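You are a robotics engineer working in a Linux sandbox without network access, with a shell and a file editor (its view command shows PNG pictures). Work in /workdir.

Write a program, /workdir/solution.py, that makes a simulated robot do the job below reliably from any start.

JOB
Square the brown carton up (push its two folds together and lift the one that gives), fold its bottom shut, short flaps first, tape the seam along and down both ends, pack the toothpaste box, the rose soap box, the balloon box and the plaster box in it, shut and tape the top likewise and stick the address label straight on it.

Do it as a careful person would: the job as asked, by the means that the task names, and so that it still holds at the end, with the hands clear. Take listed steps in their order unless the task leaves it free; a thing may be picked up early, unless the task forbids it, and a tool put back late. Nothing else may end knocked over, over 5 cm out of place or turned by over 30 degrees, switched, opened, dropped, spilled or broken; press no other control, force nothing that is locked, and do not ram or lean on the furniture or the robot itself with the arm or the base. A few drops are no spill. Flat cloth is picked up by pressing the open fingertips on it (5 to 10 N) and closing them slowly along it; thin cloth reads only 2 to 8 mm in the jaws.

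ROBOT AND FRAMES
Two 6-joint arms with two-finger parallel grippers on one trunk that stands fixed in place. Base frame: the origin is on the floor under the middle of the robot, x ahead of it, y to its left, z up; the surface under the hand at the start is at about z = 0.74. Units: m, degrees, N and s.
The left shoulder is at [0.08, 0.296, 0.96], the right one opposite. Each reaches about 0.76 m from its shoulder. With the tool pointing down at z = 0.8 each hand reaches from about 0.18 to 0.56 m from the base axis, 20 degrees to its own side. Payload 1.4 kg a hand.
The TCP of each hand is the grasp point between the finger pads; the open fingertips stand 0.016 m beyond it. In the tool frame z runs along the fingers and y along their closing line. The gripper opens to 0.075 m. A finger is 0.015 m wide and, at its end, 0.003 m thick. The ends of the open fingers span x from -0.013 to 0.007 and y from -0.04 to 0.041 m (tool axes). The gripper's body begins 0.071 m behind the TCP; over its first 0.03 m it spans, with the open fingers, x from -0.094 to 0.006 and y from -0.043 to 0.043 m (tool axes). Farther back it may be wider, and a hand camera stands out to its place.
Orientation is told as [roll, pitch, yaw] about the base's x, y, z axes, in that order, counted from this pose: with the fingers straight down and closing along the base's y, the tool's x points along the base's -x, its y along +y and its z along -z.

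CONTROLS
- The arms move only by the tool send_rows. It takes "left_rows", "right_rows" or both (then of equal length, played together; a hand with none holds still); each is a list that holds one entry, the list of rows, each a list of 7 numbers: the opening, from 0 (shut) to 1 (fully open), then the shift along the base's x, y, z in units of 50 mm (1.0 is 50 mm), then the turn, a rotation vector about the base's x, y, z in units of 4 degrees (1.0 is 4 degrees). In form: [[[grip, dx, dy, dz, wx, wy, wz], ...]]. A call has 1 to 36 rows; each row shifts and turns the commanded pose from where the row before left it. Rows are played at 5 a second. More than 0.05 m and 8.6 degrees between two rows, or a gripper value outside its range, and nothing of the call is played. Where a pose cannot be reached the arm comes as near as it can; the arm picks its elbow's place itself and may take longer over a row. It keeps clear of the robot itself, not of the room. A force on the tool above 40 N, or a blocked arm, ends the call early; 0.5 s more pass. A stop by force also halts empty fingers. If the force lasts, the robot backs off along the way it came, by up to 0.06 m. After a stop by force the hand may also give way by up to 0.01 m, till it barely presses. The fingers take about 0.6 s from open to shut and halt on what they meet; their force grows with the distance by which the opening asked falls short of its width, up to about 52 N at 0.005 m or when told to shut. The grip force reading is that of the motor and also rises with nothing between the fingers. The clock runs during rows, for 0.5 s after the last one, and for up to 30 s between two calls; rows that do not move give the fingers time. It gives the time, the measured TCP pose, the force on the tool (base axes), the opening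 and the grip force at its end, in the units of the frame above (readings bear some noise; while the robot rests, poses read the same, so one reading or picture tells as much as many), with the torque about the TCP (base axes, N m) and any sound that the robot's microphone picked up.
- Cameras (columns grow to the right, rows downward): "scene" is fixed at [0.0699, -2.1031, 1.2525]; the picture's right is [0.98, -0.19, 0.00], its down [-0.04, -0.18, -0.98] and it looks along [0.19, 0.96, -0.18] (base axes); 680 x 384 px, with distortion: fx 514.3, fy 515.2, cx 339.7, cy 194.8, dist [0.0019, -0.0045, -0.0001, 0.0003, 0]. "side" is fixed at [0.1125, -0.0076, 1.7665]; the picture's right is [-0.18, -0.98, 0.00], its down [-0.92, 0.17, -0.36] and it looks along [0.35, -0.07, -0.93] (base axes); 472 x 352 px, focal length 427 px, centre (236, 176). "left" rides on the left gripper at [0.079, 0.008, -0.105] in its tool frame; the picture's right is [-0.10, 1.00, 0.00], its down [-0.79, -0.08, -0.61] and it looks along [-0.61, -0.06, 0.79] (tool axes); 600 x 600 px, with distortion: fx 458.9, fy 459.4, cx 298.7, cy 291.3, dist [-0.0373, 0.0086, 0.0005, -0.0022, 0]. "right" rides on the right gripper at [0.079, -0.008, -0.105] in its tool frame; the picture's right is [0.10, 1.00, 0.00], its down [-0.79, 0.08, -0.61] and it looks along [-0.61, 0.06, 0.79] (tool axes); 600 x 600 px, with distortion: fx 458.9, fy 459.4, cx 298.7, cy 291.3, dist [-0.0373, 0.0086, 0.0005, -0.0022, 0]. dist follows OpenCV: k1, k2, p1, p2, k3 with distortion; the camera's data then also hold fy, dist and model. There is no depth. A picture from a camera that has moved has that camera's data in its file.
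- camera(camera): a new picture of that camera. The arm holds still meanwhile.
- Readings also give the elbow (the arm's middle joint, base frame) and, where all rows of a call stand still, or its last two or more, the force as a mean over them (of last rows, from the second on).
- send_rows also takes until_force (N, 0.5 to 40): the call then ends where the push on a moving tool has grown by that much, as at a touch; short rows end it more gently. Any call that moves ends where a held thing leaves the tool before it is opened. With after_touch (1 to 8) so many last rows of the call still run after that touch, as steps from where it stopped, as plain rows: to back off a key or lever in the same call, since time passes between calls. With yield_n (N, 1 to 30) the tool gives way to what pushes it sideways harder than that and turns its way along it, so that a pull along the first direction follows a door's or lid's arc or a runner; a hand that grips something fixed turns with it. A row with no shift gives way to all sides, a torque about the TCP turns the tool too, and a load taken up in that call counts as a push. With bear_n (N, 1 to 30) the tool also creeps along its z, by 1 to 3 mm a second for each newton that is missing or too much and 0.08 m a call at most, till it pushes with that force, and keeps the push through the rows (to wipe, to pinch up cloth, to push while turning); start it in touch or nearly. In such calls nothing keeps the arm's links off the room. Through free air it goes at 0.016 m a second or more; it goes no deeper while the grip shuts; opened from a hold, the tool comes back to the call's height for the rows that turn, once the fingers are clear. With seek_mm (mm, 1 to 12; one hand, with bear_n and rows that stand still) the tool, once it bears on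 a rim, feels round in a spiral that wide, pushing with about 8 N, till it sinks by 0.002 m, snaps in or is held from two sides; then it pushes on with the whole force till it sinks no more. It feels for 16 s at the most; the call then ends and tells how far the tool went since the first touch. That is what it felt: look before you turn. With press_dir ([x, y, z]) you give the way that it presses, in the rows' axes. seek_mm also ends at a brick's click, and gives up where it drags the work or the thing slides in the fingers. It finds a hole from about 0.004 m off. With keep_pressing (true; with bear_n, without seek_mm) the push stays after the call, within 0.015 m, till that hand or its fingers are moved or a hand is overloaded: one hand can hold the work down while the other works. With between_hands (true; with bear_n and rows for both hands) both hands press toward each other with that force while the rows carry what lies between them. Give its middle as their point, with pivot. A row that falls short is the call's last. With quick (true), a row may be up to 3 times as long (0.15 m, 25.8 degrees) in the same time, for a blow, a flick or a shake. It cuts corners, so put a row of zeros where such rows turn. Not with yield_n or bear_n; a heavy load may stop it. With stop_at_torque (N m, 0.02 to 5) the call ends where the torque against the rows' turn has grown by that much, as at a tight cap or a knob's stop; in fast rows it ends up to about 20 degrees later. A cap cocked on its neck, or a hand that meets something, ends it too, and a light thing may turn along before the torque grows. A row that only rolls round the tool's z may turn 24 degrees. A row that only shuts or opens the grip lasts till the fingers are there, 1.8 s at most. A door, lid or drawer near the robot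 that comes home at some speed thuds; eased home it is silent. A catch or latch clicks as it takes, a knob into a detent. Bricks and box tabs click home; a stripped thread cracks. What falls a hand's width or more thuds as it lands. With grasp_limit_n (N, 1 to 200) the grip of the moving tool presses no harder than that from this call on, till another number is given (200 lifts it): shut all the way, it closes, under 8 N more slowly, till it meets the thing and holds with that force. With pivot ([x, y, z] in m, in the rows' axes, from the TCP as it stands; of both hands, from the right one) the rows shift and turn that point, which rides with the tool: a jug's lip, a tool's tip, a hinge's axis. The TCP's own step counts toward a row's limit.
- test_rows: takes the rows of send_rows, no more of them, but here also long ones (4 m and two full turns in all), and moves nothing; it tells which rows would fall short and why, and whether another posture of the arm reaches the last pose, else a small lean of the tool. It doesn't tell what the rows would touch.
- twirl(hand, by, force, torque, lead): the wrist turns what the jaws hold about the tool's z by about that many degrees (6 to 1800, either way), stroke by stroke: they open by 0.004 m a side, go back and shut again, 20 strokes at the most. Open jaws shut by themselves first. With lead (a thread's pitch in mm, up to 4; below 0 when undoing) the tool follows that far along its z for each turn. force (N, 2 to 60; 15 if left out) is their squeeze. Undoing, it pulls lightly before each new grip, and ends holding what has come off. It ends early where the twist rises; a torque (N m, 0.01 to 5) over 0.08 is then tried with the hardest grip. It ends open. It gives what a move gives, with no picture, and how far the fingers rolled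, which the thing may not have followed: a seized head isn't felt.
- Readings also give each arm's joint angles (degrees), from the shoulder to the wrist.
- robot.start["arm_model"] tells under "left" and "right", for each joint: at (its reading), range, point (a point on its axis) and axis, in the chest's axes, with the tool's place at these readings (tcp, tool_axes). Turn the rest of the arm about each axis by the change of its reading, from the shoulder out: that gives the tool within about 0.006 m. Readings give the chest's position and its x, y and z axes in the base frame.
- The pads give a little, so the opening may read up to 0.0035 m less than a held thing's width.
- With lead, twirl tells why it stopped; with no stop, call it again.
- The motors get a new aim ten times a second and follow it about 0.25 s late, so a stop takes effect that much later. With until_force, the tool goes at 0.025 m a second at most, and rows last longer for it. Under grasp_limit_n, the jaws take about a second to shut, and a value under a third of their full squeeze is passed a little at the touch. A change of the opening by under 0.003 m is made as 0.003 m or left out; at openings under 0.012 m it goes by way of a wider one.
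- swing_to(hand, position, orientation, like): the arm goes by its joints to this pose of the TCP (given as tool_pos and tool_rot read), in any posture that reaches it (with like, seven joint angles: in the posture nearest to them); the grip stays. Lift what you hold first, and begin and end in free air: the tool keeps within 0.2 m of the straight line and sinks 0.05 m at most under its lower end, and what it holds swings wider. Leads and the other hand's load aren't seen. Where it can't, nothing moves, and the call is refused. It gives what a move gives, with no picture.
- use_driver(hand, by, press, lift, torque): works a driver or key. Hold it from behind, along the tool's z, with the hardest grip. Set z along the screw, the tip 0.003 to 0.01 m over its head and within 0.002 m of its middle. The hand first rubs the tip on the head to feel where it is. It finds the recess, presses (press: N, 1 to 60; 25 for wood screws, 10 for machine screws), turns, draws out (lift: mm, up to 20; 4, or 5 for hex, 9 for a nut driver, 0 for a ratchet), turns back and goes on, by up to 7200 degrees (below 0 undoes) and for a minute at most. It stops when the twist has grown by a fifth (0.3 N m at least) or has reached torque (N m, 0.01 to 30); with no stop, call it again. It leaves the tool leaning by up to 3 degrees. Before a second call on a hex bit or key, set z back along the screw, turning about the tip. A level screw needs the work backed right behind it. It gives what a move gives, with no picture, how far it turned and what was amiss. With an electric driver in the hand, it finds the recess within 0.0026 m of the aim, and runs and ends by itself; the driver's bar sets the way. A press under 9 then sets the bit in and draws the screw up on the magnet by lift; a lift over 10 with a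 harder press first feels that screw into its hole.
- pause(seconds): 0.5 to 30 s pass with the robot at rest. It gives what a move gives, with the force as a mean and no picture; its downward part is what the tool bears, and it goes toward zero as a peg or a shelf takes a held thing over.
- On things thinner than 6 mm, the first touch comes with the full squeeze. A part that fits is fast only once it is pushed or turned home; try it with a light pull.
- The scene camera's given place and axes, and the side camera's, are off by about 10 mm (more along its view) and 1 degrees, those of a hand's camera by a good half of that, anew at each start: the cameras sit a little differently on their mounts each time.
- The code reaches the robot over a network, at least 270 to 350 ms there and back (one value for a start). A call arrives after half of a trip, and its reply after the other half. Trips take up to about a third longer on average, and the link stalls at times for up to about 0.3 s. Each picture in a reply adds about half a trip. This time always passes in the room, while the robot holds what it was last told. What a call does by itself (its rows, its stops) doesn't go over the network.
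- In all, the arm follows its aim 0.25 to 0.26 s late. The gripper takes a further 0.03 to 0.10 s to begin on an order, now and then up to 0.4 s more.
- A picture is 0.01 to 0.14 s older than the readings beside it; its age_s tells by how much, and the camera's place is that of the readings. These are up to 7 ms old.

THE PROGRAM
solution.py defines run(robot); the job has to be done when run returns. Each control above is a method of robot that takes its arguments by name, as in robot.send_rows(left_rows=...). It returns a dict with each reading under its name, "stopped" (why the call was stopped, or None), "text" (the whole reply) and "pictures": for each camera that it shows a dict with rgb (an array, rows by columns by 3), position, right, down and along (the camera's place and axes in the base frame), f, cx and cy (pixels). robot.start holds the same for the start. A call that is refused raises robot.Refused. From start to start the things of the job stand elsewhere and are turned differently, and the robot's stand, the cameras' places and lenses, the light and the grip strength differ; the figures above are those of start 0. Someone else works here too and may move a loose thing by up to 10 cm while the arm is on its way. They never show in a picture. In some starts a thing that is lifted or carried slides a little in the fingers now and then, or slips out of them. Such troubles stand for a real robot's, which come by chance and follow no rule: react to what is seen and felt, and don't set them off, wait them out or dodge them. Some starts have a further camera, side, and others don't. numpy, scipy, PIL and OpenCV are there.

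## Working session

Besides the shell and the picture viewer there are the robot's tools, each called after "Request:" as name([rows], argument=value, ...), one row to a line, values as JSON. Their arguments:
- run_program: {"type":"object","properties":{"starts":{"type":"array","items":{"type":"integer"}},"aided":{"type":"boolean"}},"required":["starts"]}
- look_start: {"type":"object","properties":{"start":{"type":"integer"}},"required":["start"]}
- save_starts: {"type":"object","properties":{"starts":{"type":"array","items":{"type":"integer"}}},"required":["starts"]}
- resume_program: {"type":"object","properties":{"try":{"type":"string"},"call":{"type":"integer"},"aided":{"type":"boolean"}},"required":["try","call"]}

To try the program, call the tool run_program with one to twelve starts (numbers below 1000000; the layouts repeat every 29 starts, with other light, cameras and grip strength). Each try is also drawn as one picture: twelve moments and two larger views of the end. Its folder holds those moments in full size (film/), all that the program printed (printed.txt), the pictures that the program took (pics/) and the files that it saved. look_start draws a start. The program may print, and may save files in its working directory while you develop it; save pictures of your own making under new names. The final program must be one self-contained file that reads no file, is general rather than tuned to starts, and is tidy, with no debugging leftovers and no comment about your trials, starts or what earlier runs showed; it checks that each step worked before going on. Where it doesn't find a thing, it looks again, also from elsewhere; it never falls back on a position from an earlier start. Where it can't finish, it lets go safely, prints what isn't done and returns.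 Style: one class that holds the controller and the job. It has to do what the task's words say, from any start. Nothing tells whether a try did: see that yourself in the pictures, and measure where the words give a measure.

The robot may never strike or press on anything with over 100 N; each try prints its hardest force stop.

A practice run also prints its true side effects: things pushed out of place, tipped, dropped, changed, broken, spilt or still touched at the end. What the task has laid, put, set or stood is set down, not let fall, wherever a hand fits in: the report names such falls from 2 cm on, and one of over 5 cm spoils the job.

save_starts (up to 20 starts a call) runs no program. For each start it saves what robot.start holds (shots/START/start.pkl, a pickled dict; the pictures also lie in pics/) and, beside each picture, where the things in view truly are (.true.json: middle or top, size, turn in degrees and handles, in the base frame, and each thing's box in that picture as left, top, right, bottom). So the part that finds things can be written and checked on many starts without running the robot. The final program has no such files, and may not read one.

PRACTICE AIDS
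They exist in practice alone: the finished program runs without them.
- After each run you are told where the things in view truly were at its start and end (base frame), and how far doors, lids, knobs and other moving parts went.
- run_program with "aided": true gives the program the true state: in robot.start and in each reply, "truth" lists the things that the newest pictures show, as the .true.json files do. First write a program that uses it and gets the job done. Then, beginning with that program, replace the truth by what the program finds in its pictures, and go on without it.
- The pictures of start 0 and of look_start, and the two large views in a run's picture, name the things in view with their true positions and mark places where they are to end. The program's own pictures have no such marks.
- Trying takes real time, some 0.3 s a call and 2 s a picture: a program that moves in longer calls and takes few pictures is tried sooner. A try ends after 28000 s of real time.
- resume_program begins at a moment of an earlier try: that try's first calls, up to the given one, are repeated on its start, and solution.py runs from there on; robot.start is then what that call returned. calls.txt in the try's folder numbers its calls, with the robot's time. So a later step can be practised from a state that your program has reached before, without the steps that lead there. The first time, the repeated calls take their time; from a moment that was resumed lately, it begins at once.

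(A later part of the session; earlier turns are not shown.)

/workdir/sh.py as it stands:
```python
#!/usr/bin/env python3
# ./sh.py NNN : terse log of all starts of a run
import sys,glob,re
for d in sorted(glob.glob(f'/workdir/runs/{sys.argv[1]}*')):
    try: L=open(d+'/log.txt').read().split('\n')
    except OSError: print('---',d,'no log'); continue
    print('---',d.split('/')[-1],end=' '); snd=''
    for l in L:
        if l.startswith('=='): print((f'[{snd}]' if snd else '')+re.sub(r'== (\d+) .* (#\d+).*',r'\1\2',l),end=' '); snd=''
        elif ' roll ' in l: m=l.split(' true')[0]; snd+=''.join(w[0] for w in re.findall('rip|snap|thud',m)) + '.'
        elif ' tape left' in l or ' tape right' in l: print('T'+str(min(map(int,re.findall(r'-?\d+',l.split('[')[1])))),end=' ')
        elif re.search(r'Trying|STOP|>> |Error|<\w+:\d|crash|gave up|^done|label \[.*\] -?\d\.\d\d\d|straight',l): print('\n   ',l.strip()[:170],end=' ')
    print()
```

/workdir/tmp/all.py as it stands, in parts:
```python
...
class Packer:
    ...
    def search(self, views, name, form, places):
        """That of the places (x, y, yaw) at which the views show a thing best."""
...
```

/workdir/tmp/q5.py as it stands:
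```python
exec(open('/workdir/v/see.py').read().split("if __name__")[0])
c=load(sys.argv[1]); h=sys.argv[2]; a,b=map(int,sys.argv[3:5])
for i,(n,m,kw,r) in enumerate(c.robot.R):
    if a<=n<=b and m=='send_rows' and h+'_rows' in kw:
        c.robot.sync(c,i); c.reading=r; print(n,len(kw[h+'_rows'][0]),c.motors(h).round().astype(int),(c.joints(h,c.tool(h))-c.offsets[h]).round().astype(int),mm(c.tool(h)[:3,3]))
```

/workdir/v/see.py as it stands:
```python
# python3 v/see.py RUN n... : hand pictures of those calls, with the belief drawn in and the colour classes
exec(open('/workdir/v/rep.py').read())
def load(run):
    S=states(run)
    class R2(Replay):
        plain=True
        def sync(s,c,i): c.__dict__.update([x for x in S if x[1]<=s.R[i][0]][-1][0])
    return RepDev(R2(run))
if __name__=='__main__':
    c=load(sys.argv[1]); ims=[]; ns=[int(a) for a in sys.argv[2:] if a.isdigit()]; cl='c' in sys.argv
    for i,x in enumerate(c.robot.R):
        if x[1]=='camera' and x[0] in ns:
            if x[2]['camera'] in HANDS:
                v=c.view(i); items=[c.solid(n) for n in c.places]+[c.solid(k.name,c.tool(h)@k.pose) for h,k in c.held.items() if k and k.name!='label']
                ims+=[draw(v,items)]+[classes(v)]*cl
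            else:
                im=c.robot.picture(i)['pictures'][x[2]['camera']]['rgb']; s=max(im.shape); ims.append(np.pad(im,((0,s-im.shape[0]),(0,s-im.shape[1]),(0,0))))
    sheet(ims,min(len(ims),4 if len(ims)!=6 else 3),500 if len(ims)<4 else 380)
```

Request:
run_program(starts=[1,4,7,8,3,9,10,11], aided=true)

```text
start 1: the program ran to its end; ended at 239 s after 106 calls; force stops 0; side effects: none; picture: runs/082_start1/film.png
truly, at the start (base frame, m): brown carton middle [0.516, 0.106, 0.742], turned -81.0 degrees; toothpaste box middle [0.383, 0.313, 0.756], turned 67.0 degrees; brown carton inside top [0.472, 0.099, 0.828], turned -81.0 degrees; rose soap box middle [0.494, 0.371, 0.755], turned 114.0 degrees; balloon box middle [0.538, 0.529, 0.758], turned -38.0 degrees; plaster box middle [0.38, -0.24, 0.753], turned -81.0 degrees; address label middle [0.617, 0.338, 0.815], turned -95.0 degrees; brown carton back bottom flap middle [0.449, -0.076, 0.752], turned to 0.0 degrees (shut 90.0, open 0.0); brown carton front bottom flap middle [0.423, 0.092, 0.742], turned to 0.0 degrees (shut 90.0, open 0.0); brown carton right bottom flap middle [0.458, -0.111, 0.745], turned to -0.0 degrees (shut 90.0, open 0.0); brown carton left bottom flap middle [0.422, 0.127, 0.749], turned to 0.0 degrees (shut 90.0, open 0.0); brown carton back wall middle [0.542, -0.062, 0.752], turned to 178.0 degrees (shut 90.0, open 0.0); brown carton right wall middle [0.547, -0.097, 0.745], turned to 2.0 degrees (shut 90.0, open 0.0); brown carton left wall middle [0.511, 0.14, 0.749], turned to 2.0 degrees (shut 90.0, open 0.0); brown carton back top flap middle [0.634, -0.048, 0.752], turned to 0.0 degrees (shut 90.0, open 0.0); brown carton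 right top flap middle [0.636, -0.083, 0.745], turned to -0.0 degrees (shut 90.0, open 0.0)
truly, at the end (base frame, m): brown carton middle [0.516, 0.106, 0.742], turned -81.0 degrees; toothpaste box middle [0.383, 0.313, 0.756], turned 67.0 degrees; brown carton inside top [0.472, 0.099, 0.828], turned -81.0 degrees; rose soap box middle [0.494, 0.371, 0.755], turned 114.0 degrees; balloon box middle [0.538, 0.529, 0.758], turned -38.0 degrees; plaster box middle [0.368, -0.322, 0.753], turned 150.0 degrees; address label middle [0.617, 0.338, 0.815], turned -95.0 degrees; blue tape gun middle [0.566, -0.341, 0.769], turned 7.0 degrees; label feeder middle [0.643, 0.336, 0.777], turned -95.0 degrees; brown carton left bottom flap middle [0.422, 0.127, 0.749], turned to 0.0 degrees (shut 90.0, open 0.0)
truly, parts that move: brown carton back bottom flap turns from 90 (shut) to 0 (open) degrees: 0 at the start, 0 to 0 on the way, 0 at the end; brown carton front bottom flap turns from 90 (shut) to 0 (open) degrees: 0 at the start, 0 to 0 on the way, 0 at the end; brown carton right bottom flap turns from 90 (shut) to 0 (open) degrees: -0 at the start, -0 to -0 on the way, -0 at the end; brown carton left bottom flap turns from 90 (shut) to 0 (open) degrees: 0 at the start, 0 to 0 on the way, 0 at the end; brown carton back wall turns from 90 (shut) to 0 (open) degrees: 178 at the start, 178 to 178 on the way, 178 at the end; brown carton right wall turns from 90 (shut) to 0 (open) degrees: 2 at the start, 2 to 2 on the way, 2 at the end; brown carton left wall turns from 90 (shut) to 0 (open) degrees: 2 at the start, 2 to 2 on the way, 2 at the end; brown carton back top flap turns from 90 (shut) to 0 (open) degrees: 0 at the start, 0 to 0 on the way, 0 at the end
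gave up: make room

start 4: the program ran to its end; ended at 1436 s after 633 calls; force stops 0; side effects: none; picture: runs/082_start4/film.png
truly, at the start (base frame, m): brown carton middle [0.394, 0.038, 0.742], turned -64.0 degrees; toothpaste box middle [0.337, 0.421, 0.756], turned -96.0 degrees; brown carton inside top [0.354, 0.019, 0.828], turned -64.0 degrees; rose soap box middle [0.345, 0.218, 0.755], turned 1.0 degrees; balloon box middle [0.452, 0.486, 0.758], turned 155.0 degrees; plaster box middle [0.321, -0.291, 0.753], turned -101.0 degrees; address label middle [0.483, 0.313, 0.815], turned -83.0 degrees; brown carton left bottom flap middle [0.298, 0.03, 0.749], turned to 0.0 degrees (shut 90.0, open 0.0); brown carton front bottom flap middle [0.31, -0.003, 0.742], turned to 0.0 degrees (shut 90.0, open 0.0); brown carton left wall middle [0.378, 0.07, 0.749], turned to 2.0 degrees (shut 90.0, open 0.0); brown carton back bottom flap middle [0.385, -0.156, 0.752], turned to 0.0 degrees (shut 90.0, open 0.0); brown carton right bottom flap middle [0.404, -0.185, 0.745], turned to -0.0 degrees (shut 90.0, open 0.0); brown carton back wall middle [0.469, -0.114, 0.752], turned to 178.0 degrees (shut 90.0, open 0.0); brown carton left top flap middle [0.459, 0.11, 0.749], turned to 0.0 degrees (shut 90.0, open 0.0); brown carton front top flap middle [0.478, 0.08, 0.742], turned to 0.0 degrees (shut 90.0, open 0.0); brown carton back top flap middle [0.553, -0.072, 0.752], turned to 0.0 degrees (shut 90.0, open 0.0)
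truly, at the end (base frame, m): brown carton middle [0.387, -0.135, 0.876], turned -83.0 degrees; toothpaste box middle [0.337, 0.421, 0.756], turned -96.0 degrees; brown carton inside top [0.473, -0.125, 0.921], turned -83.0 degrees; rose soap box middle [0.323, 0.549, 0.755], turned 31.0 degrees; balloon box middle [0.452, 0.486, 0.758], turned 155.0 degrees; plaster box middle [0.551, -0.399, 0.753], turned 60.0 degrees; address label middle [0.483, 0.313, 0.815], turned -83.0 degrees; blue tape gun middle [0.344, -0.476, 0.769], turned 41.0 degrees; brown carton right bottom flap middle [0.483, -0.205, 0.925], turned to 87.2 degrees (shut 90.0, open 0.0); brown carton right wall middle [0.487, -0.248, 0.876], turned to 88.3 degrees (shut 90.0, open 0.0); brown carton front bottom flap middle [0.421, -0.131, 0.953], turned to 53.3 degrees (shut 90.0, open 0.0); label feeder middle [0.509, 0.316, 0.777], turned -83.0 degrees; brown carton right top flap middle [0.487, -0.248, 0.787], turned to 0.0 degrees (shut 90.0, open 0.0); brown carton back bottom flap middle [0.545, -0.121, 0.968], turned to 19.5 degrees (shut 90.0, open 0.0); brown carton front top flap middle [0.387, -0.135, 0.783], turned to 1.1 degrees (shut 90.0, open 0.0); brown carton left bottom flap middle [0.463, -0.049, 0.924], turned to 88.7 degrees (shut 90.0, open 0.0)
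truly, parts that move: brown carton left bottom flap turns from 90 (shut) to 0 (open) degrees: 0 at the start, 0 to 127.7 on the way, 88.7 at the end; brown carton front bottom flap turns from 90 (shut) to 0 (open) degrees: 0 at the start, -0.4 to 90.3 on the way, 53.3 at the end; brown carton left wall turns from 90 (shut) to 0 (open) degrees: 2 at the start, 2 to 135 on the way, 88.3 at the end; brown carton back bottom flap turns from 90 (shut) to 0 (open) degrees: 0 at the start, -7.1 to 45.5 on the way, 19.5 at the end; brown carton right bottom flap turns from 90 (shut) to 0 (open) degrees: -0 at the start, -0.1 to 132.8 on the way, 87.2 at the end; brown carton back wall turns from 90 (shut) to 0 (open) degrees: 178 at the start, 45 to 178 on the way, 91.7 at the end; brown carton left top flap turns from 90 (shut) to 0 (open) degrees: 0 at the start, 0 to 0 on the way, -0 at the end; brown carton front top flap turns from 90 (shut) to 0 (open) degrees: 0 at the start, -1.4 to 4.3 on the way, 1.1 at the end
gave up: tape the bottom

start 7: the program ran to its end; ended at 570 s after 241 calls; force stops 0; side effects: none; picture: runs/082_start7/film.png
truly, at the start (base frame, m): toothpaste box middle [0.356, 0.324, 0.756], turned -120.0 degrees; brown carton inside top [0.458, 0.107, 0.828], turned -113.0 degrees; rose soap box middle [0.399, 0.479, 0.755], turned 108.0 degrees; balloon box middle [0.55, 0.483, 0.758], turned -98.0 degrees; plaster box middle [0.33, -0.27, 0.753], turned -87.0 degrees; address label middle [0.465, 0.331, 0.815], turned -98.0 degrees; brown carton back bottom flap middle [0.345, -0.029, 0.752], turned to 0.0 degrees (shut 90.0, open 0.0); brown carton right bottom flap middle [0.335, -0.063, 0.745], turned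 to -0.0 degrees (shut 90.0, open 0.0); brown carton back wall middle [0.432, -0.066, 0.752], turned to 178.0 degrees (shut 90.0, open 0.0); brown carton right wall middle [0.418, -0.099, 0.745], turned to 2.0 degrees (shut 90.0, open 0.0); brown carton front bottom flap middle [0.412, 0.127, 0.742], turned to 0.0 degrees (shut 90.0, open 0.0); brown carton left bottom flap middle [0.43, 0.158, 0.749], turned to 0.0 degrees (shut 90.0, open 0.0); brown carton back top flap middle [0.518, -0.103, 0.752], turned to 0.0 degrees (shut 90.0, open 0.0); brown carton right top flap middle [0.5, -0.134, 0.745], turned to -0.0 degrees (shut 90.0, open 0.0); brown carton left wall middle [0.512, 0.122, 0.749], turned to 2.0 degrees (shut 90.0, open 0.0); brown carton front top flap middle [0.585, 0.053, 0.742], turned to 0.0 degrees (shut 90.0, open 0.0)
truly, at the end (base frame, m): brown carton middle [0.35, -0.141, 0.876], turned -81.0 degrees; toothpaste box middle [0.356, 0.324, 0.756], turned -120.0 degrees; brown carton inside top [0.436, -0.127, 0.921], turned -81.0 degrees; rose soap box middle [0.399, 0.479, 0.755], turned 108.0 degrees; balloon box middle [0.55, 0.483, 0.758], turned -98.0 degrees; plaster box middle [0.308, -0.378, 0.753], turned 119.0 degrees; address label middle [0.465, 0.331, 0.815], turned -98.0 degrees; brown carton right bottom flap middle [0.448, -0.204, 0.925], turned to 87.6 degrees (shut 90.0, open 0.0); brown carton right wall middle [0.455, -0.247, 0.876], turned to 90.3 degrees (shut 90.0, open 0.0); blue tape gun middle [0.372, -0.545, 0.769], turned 39.0 degrees; brown carton front bottom flap middle [0.383, -0.136, 0.955], turned to 50.2 degrees (shut 90.0, open 0.0); label feeder middle [0.491, 0.327, 0.777], turned -98.0 degrees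; brown carton right top flap middle [0.455, -0.247, 0.787], turned to -0.0 degrees (shut 90.0, open 0.0); brown carton back bottom flap middle [0.503, -0.115, 0.966], turned to 25.6 degrees (shut 90.0, open 0.0); brown carton front top flap middle [0.351, -0.141, 0.783], turned to 1.6 degrees (shut 90.0, open 0.0); brown carton back wall middle [0.522, -0.112, 0.876], turned to 89.7 degrees (shut 90.0, open 0.0)
truly, parts that move: brown carton back bottom flap turns from 90 (shut) to 0 (open) degrees: 0 at the start, -10.2 to 47 on the way, 25.6 at the end; brown carton right bottom flap turns from 90 (shut) to 0 (open) degrees: -0 at the start, -0.1 to 132.7 on the way, 87.6 at the end; brown carton back wall turns from 90 (shut) to 0 (open) degrees: 178 at the start, 45 to 178 on the way, 89.7 at the end; brown carton right wall turns from 90 (shut) to 0 (open) degrees: 2 at the start, 2 to 135 on the way, 90.3 at the end; brown carton front bottom flap turns from 90 (shut) to 0 (open) degrees: 0 at the start, -0.4 to 90.3 on the way, 50.2 at the end; brown carton left bottom flap turns from 90 (shut) to 0 (open) degrees: 0 at the start, 0 to 130.5 on the way, 87 at the end; brown carton back top flap turns from 90 (shut) to 0 (open) degrees: 0 at the start, -7.6 to 0.5 on the way, -1.3 at the end; brown carton right top flap turns from 90 (shut) to 0 (open) degrees: -0 at the start, -0 to -0 on the way, -0 at the end
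gave up: tape the bottom

start 8: the program ran to its end; ended at 457 s after 149 calls; force stops 0; side effects: none; picture: runs/082_start8/film.png
truly, at the start (base frame, m): brown carton middle [0.444, 0.017, 0.742], turned -82.0 degrees; toothpaste box middle [0.446, 0.279, 0.756], turned -99.0 degrees; brown carton inside top [0.4, 0.011, 0.828], turned -82.0 degrees; rose soap box middle [0.543, 0.25, 0.755], turned -103.0 degrees; balloon box middle [0.565, 0.457, 0.758], turned -58.0 degrees; plaster box middle [0.425, -0.32, 0.753], turned -87.0 degrees; address label middle [0.648, 0.271, 0.815], turned -83.0 degrees; brown carton left bottom flap middle [0.35, 0.039, 0.749], turned to 0.0 degrees (shut 90.0, open 0.0); brown carton left wall middle [0.439, 0.052, 0.749], turned to 2.0 degrees (shut 90.0, open 0.0); brown carton front bottom flap middle [0.351, 0.004, 0.742], turned to 0.0 degrees (shut 90.0, open 0.0); brown carton left top flap middle [0.528, 0.065, 0.749], turned to 0.0 degrees (shut 90.0, open 0.0); brown carton right bottom flap middle [0.384, -0.198, 0.745], turned to -0.0 degrees (shut 90.0, open 0.0); brown carton front top flap middle [0.537, 0.031, 0.742], turned to 0.0 degrees (shut 90.0, open 0.0); brown carton back bottom flap middle [0.375, -0.164, 0.752], turned to 0.0 degrees (shut 90.0, open 0.0); blue tape gun middle [0.55, -0.422, 0.769], turned 10.0 degrees; brown carton right wall middle [0.473, -0.186, 0.745], turned to 2.0 degrees (shut 90.0, open 0.0)
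truly, at the end (base frame, m): brown carton middle [0.444, 0.017, 0.742], turned -82.0 degrees; toothpaste box middle [0.446, 0.279, 0.756], turned -99.0 degrees; brown carton inside top [0.4, 0.011, 0.828], turned -82.0 degrees; rose soap box middle [0.543, 0.25, 0.755], turned -103.0 degrees; balloon box middle [0.565, 0.457, 0.758], turned -58.0 degrees; plaster box middle [0.425, -0.32, 0.753], turned -87.0 degrees; address label middle [0.648, 0.271, 0.815], turned -83.0 degrees; blue tape gun middle [0.55, -0.422, 0.769], turned 10.0 degrees; brown carton right bottom flap middle [0.384, -0.198, 0.745], turned to -0.0 degrees (shut 90.0, open 0.0); brown carton back bottom flap middle [0.375, -0.164, 0.752], turned to 0.0 degrees (shut 90.0, open 0.0); brown carton right wall middle [0.473, -0.186, 0.745], turned to 2.0 degrees (shut 90.0, open 0.0); brown carton back wall middle [0.468, -0.151, 0.752], turned to 178.0 degrees (shut 90.0, open 0.0)
truly, parts that move: brown carton left bottom flap turns from 90 (shut) to 0 (open) degrees: 0 at the start, 0 to 0 on the way, 0 at the end; brown carton left wall turns from 90 (shut) to 0 (open) degrees: 2 at the start, 2 to 2 on the way, 2 at the end; brown carton front bottom flap turns from 90 (shut) to 0 (open) degrees: 0 at the start, 0 to 0 on the way, 0 at the end; brown carton left top flap turns from 90 (shut) to 0 (open) degrees: 0 at the start, 0 to 0 on the way, 0 at the end; brown carton right bottom flap turns from 90 (shut) to 0 (open) degrees: -0 at the start, -0 to -0 on the way, -0 at the end; brown carton front top flap turns from 90 (shut) to 0 (open) degrees: 0 at the start, 0 to 0 on the way, 0 at the end; brown carton back bottom flap turns from 90 (shut) to 0 (open) degrees: 0 at the start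, 0 to 0 on the way, 0 at the end; brown carton right wall turns from 90 (shut) to 0 (open) degrees: 2 at the start, 2 to 2 on the way, 2 at the end
gave up: make room

start 3: the program ran to its end; ended at 1504 s after 642 calls; force stops 0; side effects: none; picture: runs/082_start3/film.png
truly, at the start (base frame, m): toothpaste box middle [0.31, 0.191, 0.756], turned 104.0 degrees; brown carton inside top [0.405, -0.005, 0.828], turned -90.0 degrees; rose soap box middle [0.419, 0.245, 0.755], turned 168.0 degrees; balloon box middle [0.351, 0.367, 0.758], turned 138.0 degrees; plaster box middle [0.335, -0.37, 0.753], turned -93.0 degrees; address label middle [0.535, 0.24, 0.815], turned -90.0 degrees; blue tape gun middle [0.484, -0.441, 0.769], turned 10.0 degrees; brown carton right bottom flap middle [0.36, -0.21, 0.745], turned to -0.0 degrees (shut 90.0, open 0.0); brown carton back bottom flap middle [0.356, -0.175, 0.752], turned to 0.0 degrees (shut 90.0, open 0.0); brown carton right wall middle [0.45, -0.21, 0.745], turned to 2.0 degrees (shut 90.0, open 0.0); brown carton back wall middle [0.45, -0.175, 0.752], turned to 178.0 degrees (shut 90.0, open 0.0); brown carton right top flap middle [0.54, -0.21, 0.745], turned to -0.0 degrees (shut 90.0, open 0.0); brown carton back top flap middle [0.544, -0.175, 0.752], turned to 0.0 degrees (shut 90.0, open 0.0)
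truly, at the end (base frame, m): brown carton middle [0.526, -0.109, 0.792], turned -86.0 degrees; address label middle [0.407, -0.115, 0.845], turned -175.0 degrees; brown carton right top flap middle [0.445, -0.191, 0.839], turned to 90.0 degrees (shut 90.0, open 0.0); blue tape gun middle [0.486, -0.444, 0.769], turned 9.0 degrees; brown carton right wall middle [0.447, -0.235, 0.792], turned to 90.9 degrees (shut 90.0, open 0.0); brown carton back top flap middle [0.396, -0.114, 0.843], turned to 90.2 degrees (shut 90.0, open 0.0); brown carton back wall middle [0.353, -0.117, 0.792], turned to 89.1 degrees (shut 90.0, open 0.0); label feeder middle [0.561, 0.24, 0.777], turned -90.0 degrees; brown carton front top flap middle [0.483, -0.112, 0.843], turned to 90.2 degrees (shut 90.0, open 0.0)
truly, parts that move: brown carton right bottom flap turns from 90 (shut) to 0 (open) degrees: -0 at the start, -0.1 to 133.4 on the way, 89.7 at the end; brown carton back bottom flap turns from 90 (shut) to 0 (open) degrees: 0 at the start, -8 to 90.3 on the way, 90 at the end; brown carton right wall turns from 90 (shut) to 0 (open) degrees: 2 at the start, 2 to 135 on the way, 90.9 at the end; brown carton back wall turns from 90 (shut) to 0 (open) degrees: 178 at the start, 45 to 178 on the way, 89.1 at the end; brown carton right top flap turns from 90 (shut) to 0 (open) degrees: -0 at the start, -0 to 105.5 on the way, 90 at the end; brown carton back top flap turns from 90 (shut) to 0 (open) degrees: 0 at the start, -3.2 to 90.3 on the way, 90.2 at the end; brown carton left wall turns from 90 (shut) to 0 (open) degrees: 2 at the start, 2 to 135 on the way, 90.9 at the end; brown carton front top flap turns from 90 (shut) to 0 (open) degrees: 0 at the start, -4 to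 90.3 on the way, 90.2 at the end
done

start 9: the program ran to its end; ended at 1437 s after 632 calls; force stops 0; side effects: none; picture: runs/082_start9/film.png
truly, at the start (base frame, m): brown carton middle [0.435, 0.044, 0.742], turned -76.0 degrees; toothpaste box middle [0.382, 0.448, 0.756], turned 45.0 degrees; brown carton inside top [0.391, 0.033, 0.828], turned -76.0 degrees; rose soap box middle [0.476, 0.243, 0.755], turned -157.0 degrees; balloon box middle [0.502, 0.429, 0.758], turned 176.0 degrees; plaster box middle [0.443, -0.361, 0.753], turned -83.0 degrees; address label middle [0.603, 0.273, 0.815], turned -94.0 degrees; brown carton front bottom flap middle [0.344, 0.021, 0.742], turned to 0.0 degrees (shut 90.0, open 0.0); brown carton back bottom flap middle [0.386, -0.144, 0.752], turned to 0.0 degrees (shut 90.0, open 0.0); brown carton left bottom flap middle [0.339, 0.056, 0.749], turned to 0.0 degrees (shut 90.0, open 0.0); brown carton right bottom flap middle [0.399, -0.177, 0.745], turned to -0.0 degrees (shut 90.0, open 0.0); brown carton left wall middle [0.426, 0.078, 0.749], turned to 2.0 degrees (shut 90.0, open 0.0); brown carton back wall middle [0.477, -0.12, 0.752], turned to 178.0 degrees (shut 90.0, open 0.0); brown carton right wall middle [0.486, -0.155, 0.745], turned to 2.0 degrees (shut 90.0, open 0.0); brown carton front top flap middle [0.525, 0.068, 0.742], turned to 0.0 degrees (shut 90.0, open 0.0); brown carton left top flap middle [0.513, 0.101, 0.749], turned to 0.0 degrees (shut 90.0, open 0.0)
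truly, at the end (base frame, m): brown carton middle [0.547, -0.106, 0.792], turned -84.0 degrees; address label middle [0.423, -0.117, 0.845], turned -174.0 degrees; brown carton right top flap middle [0.47, -0.192, 0.839], turned to 90.0 degrees (shut 90.0, open 0.0); brown carton right wall middle [0.473, -0.235, 0.792], turned to 91.2 degrees (shut 90.0, open 0.0); blue tape gun middle [0.541, -0.379, 0.769], turned 31.0 degrees; brown carton back top flap middle [0.417, -0.116, 0.843], turned to 90.3 degrees (shut 90.0, open 0.0); brown carton back wall middle [0.374, -0.121, 0.792], turned to 88.8 degrees (shut 90.0, open 0.0); brown carton front top flap middle [0.504, -0.111, 0.843], turned to 90.2 degrees (shut 90.0, open 0.0); label feeder middle [0.629, 0.271, 0.777], turned -94.0 degrees
truly, parts that move: brown carton front bottom flap turns from 90 (shut) to 0 (open) degrees: 0 at the start, -0.4 to 90.3 on the way, 90 at the end; brown carton back bottom flap turns from 90 (shut) to 0 (open) degrees: 0 at the start, -6.5 to 90.3 on the way, 90 at the end; brown carton left bottom flap turns from 90 (shut) to 0 (open) degrees: 0 at the start, 0 to 129.4 on the way, 89.7 at the end; brown carton right bottom flap turns from 90 (shut) to 0 (open) degrees: -0 at the start, -0.1 to 130.8 on the way, 89.7 at the end; brown carton left wall turns from 90 (shut) to 0 (open) degrees: 2 at the start, 2 to 135 on the way, 91.2 at the end; brown carton back wall turns from 90 (shut) to 0 (open) degrees: 178 at the start, 45 to 178 on the way, 88.8 at the end; brown carton right wall turns from 90 (shut) to 0 (open) degrees: 2 at the start, 2 to 135 on the way, 91.2 at the end; brown carton front top flap turns from 90 (shut) to 0 (open) degrees: 0 at the start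, 0 to 90.3 on the way, 90.2 at the end
done

start 10: the program ran to its end; ended at 808 s after 346 calls; force stops 0; side effects: sa gun is still touched; picture: runs/082_start10/film.png
truly, at the start (base frame, m): brown carton middle [0.483, 0.148, 0.742], turned -85.0 degrees; toothpaste box middle [0.41, 0.369, 0.756], turned 103.0 degrees; brown carton inside top [0.438, 0.144, 0.828], turned -85.0 degrees; rose soap box middle [0.519, 0.344, 0.755], turned -51.0 degrees; balloon box middle [0.436, 0.506, 0.758], turned -56.0 degrees; plaster box middle [0.471, -0.193, 0.753], turned -78.0 degrees; address label middle [0.651, 0.356, 0.815], turned -95.0 degrees; brown carton back bottom flap middle [0.404, -0.029, 0.752], turned to 0.0 degrees (shut 90.0, open 0.0); brown carton left bottom flap middle [0.39, 0.175, 0.749], turned to 0.0 degrees (shut 90.0, open 0.0); brown carton right bottom flap middle [0.411, -0.064, 0.745], turned to -0.0 degrees (shut 90.0, open 0.0); brown carton front bottom flap middle [0.389, 0.14, 0.742], turned to 0.0 degrees (shut 90.0, open 0.0); brown carton left wall middle [0.48, 0.183, 0.749], turned to 2.0 degrees (shut 90.0, open 0.0); brown carton back wall middle [0.497, -0.021, 0.752], turned to 178.0 degrees (shut 90.0, open 0.0); brown carton right wall middle [0.5, -0.056, 0.745], turned to 2.0 degrees (shut 90.0, open 0.0); brown carton left top flap middle [0.569, 0.191, 0.749], turned to 0.0 degrees (shut 90.0, open 0.0); brown carton front top flap middle [0.576, 0.156, 0.742], turned to 0.0 degrees (shut 90.0, open 0.0)
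truly, at the end (base frame, m): brown carton middle [0.342, -0.119, 0.876], turned -85.0 degrees; toothpaste box middle [0.41, 0.369, 0.756], turned 103.0 degrees; brown carton inside top [0.429, -0.111, 0.921], turned -85.0 degrees; rose soap box middle [0.519, 0.344, 0.755], turned -51.0 degrees; balloon box middle [0.436, 0.506, 0.758], turned -56.0 degrees; plaster box middle [0.343, -0.354, 0.753], turned 30.0 degrees; address label middle [0.651, 0.356, 0.815], turned -95.0 degrees; blue tape gun middle [0.402, 0.158, 1.028], turned -84.0 degrees; brown carton front bottom flap middle [0.385, -0.115, 0.927], turned to 90.3 degrees (shut 90.0, open 0.0); brown carton back bottom flap middle [0.472, -0.106, 0.927], turned to 90.3 degrees (shut 90.0, open 0.0); brown carton right bottom flap middle [0.435, -0.189, 0.923], turned to 90.0 degrees (shut 90.0, open 0.0); brown carton left bottom flap middle [0.422, -0.032, 0.923], turned to 90.0 degrees (shut 90.0, open 0.0); brown carton right wall middle [0.44, -0.232, 0.876], turned to 90.4 degrees (shut 90.0, open 0.0); brown carton left wall middle [0.418, 0.011, 0.876], turned to 90.4 degrees (shut 90.0, open 0.0); brown carton back wall middle [0.515, -0.102, 0.876], turned to 89.6 degrees (shut 90.0, open 0.0); brown carton left top flap middle [0.418, 0.011, 0.787], turned to -0.0 degrees (shut 90.0, open 0.0)
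truly, parts that move: brown carton back bottom flap turns from 90 (shut) to 0 (open) degrees: 0 at the start, -7.8 to 90.3 on the way, 90.3 at the end; brown carton left bottom flap turns from 90 (shut) to 0 (open) degrees: 0 at the start, 0 to 131.2 on the way, 90 at the end; brown carton right bottom flap turns from 90 (shut) to 0 (open) degrees: -0 at the start, -0.1 to 132.1 on the way, 90 at the end; brown carton front bottom flap turns from 90 (shut) to 0 (open) degrees: 0 at the start, 0 to 90.3 on the way, 90.3 at the end; brown carton left wall turns from 90 (shut) to 0 (open) degrees: 2 at the start, 2 to 135 on the way, 90.4 at the end; brown carton back wall turns from 90 (shut) to 0 (open) degrees: 178 at the start, 45 to 178 on the way, 89.6 at the end; brown carton right wall turns from 90 (shut) to 0 (open) degrees: 2 at the start, 2 to 135 on the way, 90.4 at the end; brown carton left top flap turns from 90 (shut) to 0 (open) degrees: 0 at the start, 0 to 0 on the way, -0 at the end
gave up: tape the bottom

start 11: the program ran to its end; ended at 1336 s after 551 calls; force stops 0; side effects: none; picture: runs/082_start11/film.png
truly, at the start (base frame, m): brown carton middle [0.471, 0.157, 0.742], turned -72.0 degrees; toothpaste box middle [0.441, 0.538, 0.756], turned -126.0 degrees; brown carton inside top [0.428, 0.143, 0.828], turned -72.0 degrees; rose soap box middle [0.527, 0.372, 0.755], turned -98.0 degrees; balloon box middle [0.685, 0.5, 0.758], turned 23.0 degrees; plaster box middle [0.529, -0.199, 0.753], turned -103.0 degrees; address label middle [0.694, 0.359, 0.815], turned -114.0 degrees; brown carton back bottom flap middle [0.433, -0.034, 0.752], turned to 0.0 degrees (shut 90.0, open 0.0); brown carton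 right bottom flap middle [0.448, -0.066, 0.745], turned to -0.0 degrees (shut 90.0, open 0.0); brown carton front bottom flap middle [0.382, 0.128, 0.742], turned to 0.0 degrees (shut 90.0, open 0.0); brown carton left bottom flap middle [0.375, 0.163, 0.749], turned to 0.0 degrees (shut 90.0, open 0.0); brown carton left wall middle [0.46, 0.19, 0.749], turned to 2.0 degrees (shut 90.0, open 0.0); brown carton left top flap middle [0.546, 0.217, 0.749], turned to 0.0 degrees (shut 90.0, open 0.0); brown carton back wall middle [0.523, -0.005, 0.752], turned to 178.0 degrees (shut 90.0, open 0.0); brown carton right wall middle [0.534, -0.039, 0.745], turned to 2.0 degrees (shut 90.0, open 0.0); brown carton front top flap middle [0.56, 0.185, 0.742], turned to 0.0 degrees (shut 90.0, open 0.0)
truly, at the end (base frame, m): brown carton middle [0.56, -0.095, 0.792], turned -81.0 degrees; address label middle [0.437, -0.115, 0.845], turned -171.0 degrees; brown carton right top flap middle [0.487, -0.184, 0.839], turned to 90.0 degrees (shut 90.0, open 0.0); brown carton right wall middle [0.493, -0.227, 0.792], turned to 91.3 degrees (shut 90.0, open 0.0); brown carton back top flap middle [0.431, -0.111, 0.843], turned to 90.2 degrees (shut 90.0, open 0.0); brown carton back wall middle [0.388, -0.118, 0.792], turned to 88.7 degrees (shut 90.0, open 0.0); blue tape gun middle [0.605, -0.32, 0.769], turned 8.0 degrees; brown carton front top flap middle [0.518, -0.102, 0.843], turned to 90.2 degrees (shut 90.0, open 0.0)
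truly, parts that move: brown carton back bottom flap turns from 90 (shut) to 0 (open) degrees: 0 at the start, -7.7 to 90.3 on the way, 90 at the end; brown carton right bottom flap turns from 90 (shut) to 0 (open) degrees: -0 at the start, -0.1 to 131.6 on the way, 89.7 at the end; brown carton front bottom flap turns from 90 (shut) to 0 (open) degrees: 0 at the start, -1.5 to 90.3 on the way, 90 at the end; brown carton left bottom flap turns from 90 (shut) to 0 (open) degrees: 0 at the start, 0 to 127.6 on the way, 89.7 at the end; brown carton left wall turns from 90 (shut) to 0 (open) degrees: 2 at the start, 2 to 135 on the way, 91.3 at the end; brown carton left top flap turns from 90 (shut) to 0 (open) degrees: 0 at the start, 0 to 127.2 on the way, 90 at the end; brown carton back wall turns from 90 (shut) to 0 (open) degrees: 178 at the start, 45 to 178 on the way, 88.7 at the end; brown carton right wall turns from 90 (shut) to 0 (open) degrees: 2 at the start, 2 to 135 on the way, 91.3 at the end
done
```

```bash
cd /workdir && ./sh.py 082 | cut -c1-190 | awk '!s[$0]++' | head -90
```

```text
--- 082_start1 0#0 1#28 
    STOP #36 stopped in row 9 (right hand): the held thing left the tool; the commanded pose is now the measured one 
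    Trying to make room: stopped in row 9 (right hand): the held thing left the tool; the commanded pose is now the measured one. 
    play:530<play:1730<travel:620<bring:633<put:982 #36 
    STOP #68 stopped in row 4 (right hand): the held thing left the tool; the commanded pose is now the measured one 
    Trying to make room: stopped in row 4 (right hand): the held thing left the tool; the commanded pose is now the measured one. 
    play:530<play:1730<move:550<go:553<take:963 #68 
    Trying to make room: the tape gun lies upside down. 
    turn_gun_over:1037<carry_gun:1026<make_room:1111<guarded:1780<<lambda>:1788 #84 
    turn_gun_over:1037<carry_gun:1026<make_room:1111<guarded:1780<<lambda>:1788 #97 
    gave up: make room 
--- 082_start10 0#0 1#28 2#56 3#106 4#119 5#163 
    >> #232 left hand out of reach, approached as far as the arm can: row 9 (row 9: the arm would meet the other arm; short by 0.006 m and 1.0 degrees) 
    Trying to tape the bottom: an arm cannot get there. 
    play:530<play:1730<move:550<lay_strip:1455<tape_seam:1490 #232 T-2 
    >> #299 left hand out of reach, approached as far as the arm can: row 10 (row 10: the arm would meet the other arm; short by 0.009 m and 2.0 degrees) 
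    play:530<play:1730<move:550<lay_strip:1455<tape_seam:1490 #299 
    >> #306 left hand out of reach, approached as far as the arm can: row 4 (row 4: the arm would meet the other arm; short by 0.03 m and 5.0 degrees) 
    Trying to get the hands clear: an arm cannot get there. 
    play:530<play:1730<move:550<lay_strip:1455<tape_seam:1490 #306 
    >> #311 left hand out of reach, approached as far as the arm can: row 2 (row 2: the arm would meet the other arm; short by 0.009 m and 0.0 degrees) 
    play:530<play:1730<move:550<lay_strip:1455<tape_seam:1490 #311 
    >> #316 left hand out of reach, approached as far as the arm can: row 2 (row 2: the arm would meet the other arm; short by 0.013 m and 0.0 degrees) 
    Trying to tape the bottom: no free way for the right hand. 
    travel:614<look:798<find:813<carry_gun:1024<tape_seam:1483 #316 
    >> #321 left hand out of reach, approached as far as the arm can: row 2 (row 2: the arm would meet the other arm; short by 0.012 m and 0.0 degrees) 
    travel:614<look:798<find:813<carry_gun:1024<tape_seam:1483 #321 
    >> #326 left hand out of reach, approached as far as the arm can: row 2 (row 2: the arm would meet the other arm; short by 0.012 m and 0.0 degrees) 
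    travel:614<look:798<find:813<carry_gun:1024<tape_seam:1483 #326 
    >> #331 left hand out of reach, approached as far as the arm can: row 2 (row 2: the arm would meet the other arm; short by 0.013 m and 0.0 degrees) 
    travel:614<look:798<find:813<carry_gun:1024<tape_seam:1483 #331 
    >> #336 left hand out of reach, approached as far as the arm can: row 2 (row 2: the arm would meet the other arm; short by 0.011 m and 0.0 degrees) 
    travel:614<look:798<find:813<carry_gun:1024<tape_seam:1483 #336 
    >> #341 left hand out of reach, approached as far as the arm can: row 2 (row 2: the arm would meet the other arm; short by 0.009 m and 0.0 degrees) 
    travel:614<look:798<find:813<carry_gun:1024<tape_seam:1483 #341 
    >> #346 left hand out of reach, approached as far as the arm can: row 2 (row 2: the arm would meet the other arm; short by 0.012 m and 0.0 degrees) 
    gave up: tape the bottom 
--- 082_start11 0#0 1#34 2#64 3#114 4#129 5#173 T84 T42 [.r.rr...r..rr.rr.rr.rr.r....r.r.r..s.]6#257 7#281 8#313 9#337 10#357 11#379 12#423 T36 T56 [.r.r..r.r..rr.rr.rr.rr.....r.r.r..s.]13#5
    #535 label [ 0 -3] 0.850895030344742 64 14#535 15#550 
    done 
--- 082_start3 0#0 1#28 2#83 3#133 4#146 5#190 T-1 T104 T86 [.r.rr...r..rr.rr.rr.rr.r....r..r..s...rr..r.r..rr.r.rr.rr.r....r.r.r..s.]6#350 7#374 8#407 9#428 10#448 11#470 12#514 T78 T98 [.r
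    #626 label [5 1] 1.1444862168005603 64 14#626 15#641 
--- 082_start4 0#0 1#28 2#70 3#120 4#134 5#178 
    Trying to tape the bottom: the carton has been moved. 
    confirm:861<drag:1125<shift:1278<tape_seam:1488<guarded:1780 #188 T-18 T-15 
    Trying to tape the bottom: the tape does not take. 
    tape_seam:1492<guarded:1780<<lambda>:1788 #395 T-66 T-18 T-19 
    tape_seam:1492<guarded:1780<<lambda>:1788 #585 T-18 
    Trying to tape the bottom: the carton is not to be seen at the tape gun. 
    sight_gun:1398<lay_strip:1432<tape_seam:1490<guarded:1780<<lambda>:1788 #618 
--- 082_start7 0#0 1#28 2#58 3#108 4#121 5#165 
    confirm:861<drag:1125<shift:1278<tape_seam:1488<guarded:1780 #175 
    confirm:861<drag:1125<shift:1278<tape_seam:1488<guarded:1780 #194 
    confirm:861<drag:1125<shift:1278<tape_seam:1488<guarded:1780 #213 
    confirm:861<drag:1125<shift:1278<tape_seam:1488<guarded:1780 #232 
--- 082_start8 0#0 1#28 
    Trying to make room: the toothpaste box cannot be gripped. 
    take:969<stow:1016<make_room:1110<guarded:1780<<lambda>:1788 #49 
    take:969<stow:1016<make_room:1110<guarded:1780<<lambda>:1788 #76 
    take:969<stow:1016<make_room:1110<guarded:1780<<lambda>:1788 #109 
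    take:969<stow:1016<make_room:1110<guarded:1780<<lambda>:1788 #140 
--- 082_start9 0#0 1#28 2#59 3#110 4#123 5#167 T59 T106 [.r.r..r.r..rr.rr.rr.rr.r....r.r.r..s.]6#250 7#275 8#307 9#327 10#347 11#368 12#412 T3 T8 
    Trying to tape the top: the tape does not take. 
    tape_seam:1492<guarded:1780<<lambda>:1788 #568 T114 T102 [.r.r..r.r..rr.rr.rr.rr.r....r.r...s..r.r..r.r..rr.rr.rr.r.r....r.r.rsr..s.]13#587 
    #616 label [ 1 -1] -0.273709182821368 64 14#616 15#631 
```

```bash
cd /workdir && for k in 4 7; do awk '/== 4/,/Trying/' runs/082_start$k/log.txt | cut -c1-200; done; echo; awk '/== 4/,/== 5/' runs/082_start9/log.txt | grep -E "lean|near|far|form" | cut -c1-200
```

```text
== 4 fold the bottom shut #134 t343
   #138 carton [411 -73] -3 err [2 2]0.2 sd 0.3 0.1 n 380 ev 1.00
     form -0 [-4 -1 -1 -2] bbf:-2 fbf:-0 ftf:1 lbf:0 rbf:-0 rtf:-0 rw:90
   #141 carton [410 -72] -3 err [1 3]0.2 sd 1.3 0.1 n 146 ev 1.00
   #141 confirm carton 1.00 146 [-1  1] 0.0
   #150 carton [ 455 -113] -2 err [ 2 -2]-0.1 sd 0.3 0.1 n 433 ev 1.00
     form -0 [-2  0 -1  0] bbf:-1 fbf:-0 ftf:1 lbf:0 rbf:-0 rtf:-0 rw:90
   #154 carton [ 454 -110] -2 err [1 1]0.1 sd 1.4 0.1 n 203 ev 1.00
   #154 confirm carton 1.00 203 [-1  3] 0.2
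   #156 shorts l tip[491 -35 896] F[ 0 -1  2] w0 r tip[ 482 -195  891] F[0 2 3] w0 bbf:-1 fbf:-0 lbf:128 ltf:-0 rbf:133 rtf:-0
   #161 bridge l tip[487 -44 917] F[-1  0  1] w0 r tip[450 -60 914] F[-2  0  1] w0 bbf:-1 fbf:-0 ftf:1 lbf:104 ltf:-0 rbf:105
   #165 lean l tip[503 -30 963] F[ 4 -1  6] w3 r tip[449 -58 915] F[-1  0  2] w0 bbf:45 fbf:-0 ftf:2 lbf:100 ltf:-0 rbf:104
   #169 near l tip[474 -31 962] F[1 0 7] w33 r tip[ 417 -118  929] F[0 5 6] w0 bbf:42 fbf:90 ftf:3 lbf:90 ltf:-0 rbf:90
   #171 far l tip[483 -24 931] F[ 5 -1 11] w57 r tip[ 416 -118  929] F[-2  2 10] w0 bbf:30 fbf:90 ftf:4 lbf:90 ltf:-0 rbf:90
   #178 carton [ 456 -112] 8 err [16 18]-10.1 sd 0.5 0.3 n 158 ev 0.90
   #178 carton [ 440 -130] 17 err [0 0]-0.7 sd 0.3 0.2 n 234 ev 0.96
     form -1 [53 86 50 87] bbf:27 fbf:50 ftf:2 lbf:86 ltf:-0 rbf:88 rw:91
== 5 tape the bottom #178 t456
   #180 tape gun [ 322 -478] 39 err [-1  0]-0.6 sd 0.3 0.3 n 91 ev 0.83
   #184 carton [ 441 -128] 18 err [1 2]0.1 sd 0.3 0.2 n 271 ev 0.94
     form -1 [53 86 50 87] bbf:27 fbf:50 ftf:2 lbf:86 ltf:-0 rbf:88 rw:91
   #188 carton [ 441 -131] 18 err [ 1 -1]0.2 sd 1.0 0.1 n 164 ev 0.89
   #188 confirm carton 0.90 0 [ 0 -3] 0.1
Trying to tape the bottom: the carton has been moved.
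== 4 fold the bottom shut #121 t302
   #125 carton [404 -72] -2 err [-11   7]0.7 sd 0.3 0.1 n 344 ev 1.00
     form -1 [-2  1 -1 -1] bbf:-2 fbf:0 ftf:1 lbf:0 ltf:0 rbf:-0 rw:91
   #128 carton [404 -73] -2 err [-12   6]0.4 sd 1.8 0.1 n 134 ev 1.00
   #128 confirm carton 1.00 134 [ 0 -1] -0.2
   #137 carton [ 453 -112] -3 err [-12   5]0.2 sd 0.3 0.1 n 395 ev 1.00
     form -1 [-3  0  0  0] bbf:-1 fbf:-0 ftf:0 lbf:0 ltf:0 rbf:-0 rw:90
   #141 carton [ 455 -109] -2 err [-10   8]0.7 sd 2.1 0.2 n 106 ev 0.98
   #141 confirm carton 0.99 0 [2 4] 0.5
   #143 shorts l tip[489 -32 894] F[ 0 -1  4] w0 r tip[ 481 -195  894] F[0 1 4] w0 bbf:-1 fbf:-0 lbf:130 ltf:0 rbf:133 rtf:-0
   #148 bridge l tip[485 -42 914] F[ 1 -1  2] w0 r tip[447 -60 914] F[ 0 -1  3] w0 bbf:-1 fbf:-0 ftf:0 lbf:106 ltf:0 rbf:104
   #152 lean l tip[500 -27 960] F[2 2 8] w3 r tip[447 -59 915] F[ 0 -1  3] w0 bbf:45 fbf:-0 ftf:1 lbf:99 ltf:0 rbf:104
   #156 near l tip[475 -27 959] F[ 2 -1  6] w32 r tip[ 417 -119  929] F[-1  4  6] w0 bbf:47 fbf:90 ftf:3 lbf:90 ltf:0 rbf:90
   #158 far l tip[482 -25 934] F[ 3 -1 14] w57 r tip[ 416 -119  929] F[-1  2  9] w0 bbf:39 fbf:90 ftf:5 lbf:90 ltf:0 rbf:90
   #165 carton [ 439 -117] 1 err [ 3 10]-8.4 sd 0.6 0.3 n 101 ev 0.86
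   #165 carton [ 425 -121] 10 err [-11   6]0.9 sd 0.3 0.2 n 309 ev 0.95
     form -0 [54 86 49 87] bbf:26 fbf:50 ftf:2 lbf:87 ltf:0 rbf:88 rw:90
== 5 tape the bottom #165 t413
   #167 tape gun [ 364 -539] 40 err [-8  6]0.8 sd 0.7 0.3 n 43 ev 0.83
   #171 carton [ 422 -120] 10 err [-14   6]0.6 sd 0.3 0.2 n 263 ev 0.99
     form 0 [59 85 51 87] bbf:26 fbf:50 ftf:2 lbf:87 ltf:0 rbf:88 rw:90
   #175 carton [ 424 -122] 9 err [-12   5]0.5 sd 1.5 0.2 n 99 ev 0.88
   #175 confirm carton 0.87 0 [ 2 -2] -0.2
Trying to tape the bottom: the carton has been moved.

     form -1 [-2  1 -1  0] bbf:-1 fbf:0 ftf:1 lbf:0 ltf:-0 rbf:-0 rw:91
     form -0 [-3  0  0  0] bbf:-1 fbf:-0 lbf:0 ltf:-0 rbf:-0 rtf:-0 rw:91
   #154 lean l tip[499 -23 963] F[3 0 6] w3 r tip[445 -54 915] F[ 0 -1  2] w0 bbf:46 btf:-0 fbf:-0 lbf:100 ltf:-0 rbf:104
   #158 near l tip[470 -24 961] F[ 4 -1  7] w32 r tip[ 418 -113  930] F[1 5 7] w0 bbf:51 fbf:90 lbf:90 ltf:-0 rbf:90 rtf:-0
   #160 far l tip[461 -19 929] F[ 2  0 17] w56 r tip[ 417 -113  929] F[1 5 6] w0 bbf:86 btf:-4 fbf:90 lbf:90 ltf:-0 rbf:90
     form -2 [47 84 51 86] bbf:47 fbf:52 ftf:1 lbf:89 ltf:-0 rbf:89 rw:92
```

```bash
cd /workdir && for d in runs/08[012]_*; do grep -E "^   #[0-9]+ (lean|near|far) " $d/log.txt | python3 -c "
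import sys,re
o=[]
for l in sys.stdin:
    w=l.split()[1]; t=re.search(r'l tip\[(.*?)\]',l).group(1).split(); F=re.search(r'F\[(.*?)\]',l).group(1).split()
    a=[m for m in re.findall(r'(b[bt]f):(-?\d+)',l)]; a=a if len(a)<2 else [a[0]] if int(t[2])>900 else [a[1]]
    o.append(f\"{'| ' if w=='lean' else ''}{t[0]},{t[2]} F{F[0]},{F[2]} {a[0][1] if a else '?'};\")
print('$d'[5:].replace('start',''),*o)"; done | cut -c1-200
```

```text
080_0 | 480,962 F2,8 47; 452,960 F1,5 54; 442,929 F0,16 86;
080_13 | 484,962 F1,7 46; 456,958 F0,5 54; 444,928 F2,15 87;
080_22 | 492,961 F-2,9 46; 467,958 F2,7 54; 454,928 F0,15 88;
080_26 | 481,963 F0,7 46; 458,959 F2,6 53; 442,928 F0,16 88;
080_6 | 486,961 F1,7 47; 460,958 F1,7 53; 449,928 F0,16 86;
080_8 | 484,963 F3,6 46; 458,960 F2,6 54; 443,929 F0,14 88;
081_1 | 498,960 F2,6 46; 474,958 F2,7 51; 464,929 F-1,16 84; | 498,879 F4,6 1; 477,875 F2,5 90; 460,846 F2,16 90;
081_2 | 499,963 F4,9 46; 473,958 F1,5 55; 461,928 F-1,15 87; | 497,879 F0,9 0; 473,872 F4,5 90; 454,844 F0,17 90;
081_4 | 500,961 F1,8 45; 473,959 F2,7 50; 461,928 F0,16 88;
081_5 | 498,962 F1,8 46; 473,958 F3,7 55; 459,928 F0,16 88; | 496,879 F2,8 1; 474,874 F3,5 86; 456,844 F0,16 90;
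081_7 | 496,961 F2,8 46; 471,960 F3,6 50; 461,929 F1,14 84;
081_8
082_1
082_10 | 496,960 F3,9 46; 469,959 F1,6 54; 460,928 F0,17 85;
082_11 | 503,964 F1,9 46; 477,958 F3,6 56; 463,927 F-1,14 89; | 498,880 F2,7 0; 474,873 F3,4 89; 456,843 F-1,16 90;
082_3 | 500,962 F3,6 46; 473,961 F2,5 50; 462,929 F1,15 87; | 493,879 F0,7 -0; 469,875 F3,5 87; 453,845 F0,17 90;
082_4 | 503,963 F4,6 45; 474,962 F1,7 42; 483,931 F5,11 30;
082_7 | 500,960 F2,8 45; 475,959 F2,6 47; 482,934 F3,14 39;
082_8
082_9 | 499,963 F3,6 46; 470,961 F4,7 51; 461,929 F2,17 86; | 501,880 F0,9 0; 475,875 F3,5 89; 462,845 F0,16 90;
```

```bash
cd /workdir && sed -n 2,8p runs/082_start8/log.txt | cut -c1-150; python3 tmp/q5.py 082_start8 left 29 40; python3 v/see.py 082_start8 31 33 35 37 >/dev/null; grep -c . runs/082_start8/calls.txt; sed -n 29,38p runs/082_start8/calls.txt | cut -c1-80;  grep -E "tape gun" runs/082_start1/log.txt | cut -c1-110 | sed -n 1,14p
```

```text
  cal 3506 [array([-0. ,  0.1, -1. ,  0.5,  0.7,  3.9]), array([ 0.1,  0. , -1.1, -0.2,  0.5,  1.5])]
   [ 350  800 -640  560] cart tape labe toot rose ball plas
== 1 make room #28 t66
Trying to make room: the toothpaste box cannot be gripped.
     take:969<stow:1016<make_room:1110<guarded:1780<<lambda>:1788 #49
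Trying to make room: the toothpaste box cannot be gripped.
     take:969<stow:1016<make_room:1110<guarded:1780<<lambda>:1788 #76
30 27 [ 10  32  99  49  89 -93] [ 10  32  99  49  89 -93] [447 279 829]
32 9 [-16  22 102  53  64 -62] [-16  22 102  53  64 -62] [405 361 878]
34 9 [ 10  32  98  50  89 -93] [ 10  32  99  50  89 -93] [448 278 830]
36 5 [  2  27  98  52  87 -73] [  2  27  99  52  87 -73] [434 325 863]
38 5 [ 10  33  97  50  89 -92] [ 10  33  98  50  89 -92] [451 277 830]
40 2 [  7  32  98  50  89 -96] [  7  33  99  50  89 -96] [450 299 828]
149
29 94.6 s send_rows
30 100.9 s send_rows
31 101.2 s camera
32 104.5 s send_rows
33 104.8 s camera
34 115.3 s send_rows
35 115.6 s camera
36 118.0 s send_rows
37 118.4 s camera
38 128.1 s send_rows
   #62 tape gun [ 578 -333] 7 err [ 9 -4]-0.3 sd 0.5 0.2 n 94 ev 0.96
   #64 tape gun [ 578 -331] 7 err [ 9 -2]0.1 sd 0.7 0.2 n 52 ev 0.96
   #64 confirm tape gun 0.93 52 [0 2] 0.5
   #80 tape gun [ 650 -334] 160 err [84  7]-27.3 sd 1.1 1.6 n 146 ev 0.52
   #80 tape gun [ 648 -342] 175 err [82 -1]-12.2 sd 1.1 1.7 n 139 ev 0.71
   #82 tape gun [ 648 -340] 180 err [82  1]-7.0 sd 1.3 1.9 n 56 ev 0.65
   #82 tape gun [ 649 -334] -171 err [83  7]1.7 sd 1.1 1.7 n 66 ev 0.57
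   #84 tape gun [ 647 -341] 177 err [81  0]-10.0 sd 0.9 1.4 n 138 ev 0.74
Trying to make room: the tape gun lies upside down.
   #95 tape gun [ 647 -343] 177 err [81 -2]-10.4 sd 0.9 1.3 n 61 ev 0.69
   #95 tape gun [ 648 -334] -169 err [82  7]3.6 sd 1.4 2.1 n 50 ev 0.53
   #97 tape gun [ 645 -345] 174 err [79 -4]-13.4 sd 0.8 1.1 n 134 ev 0.72
Trying to make room: the tape gun lies upside down.
```

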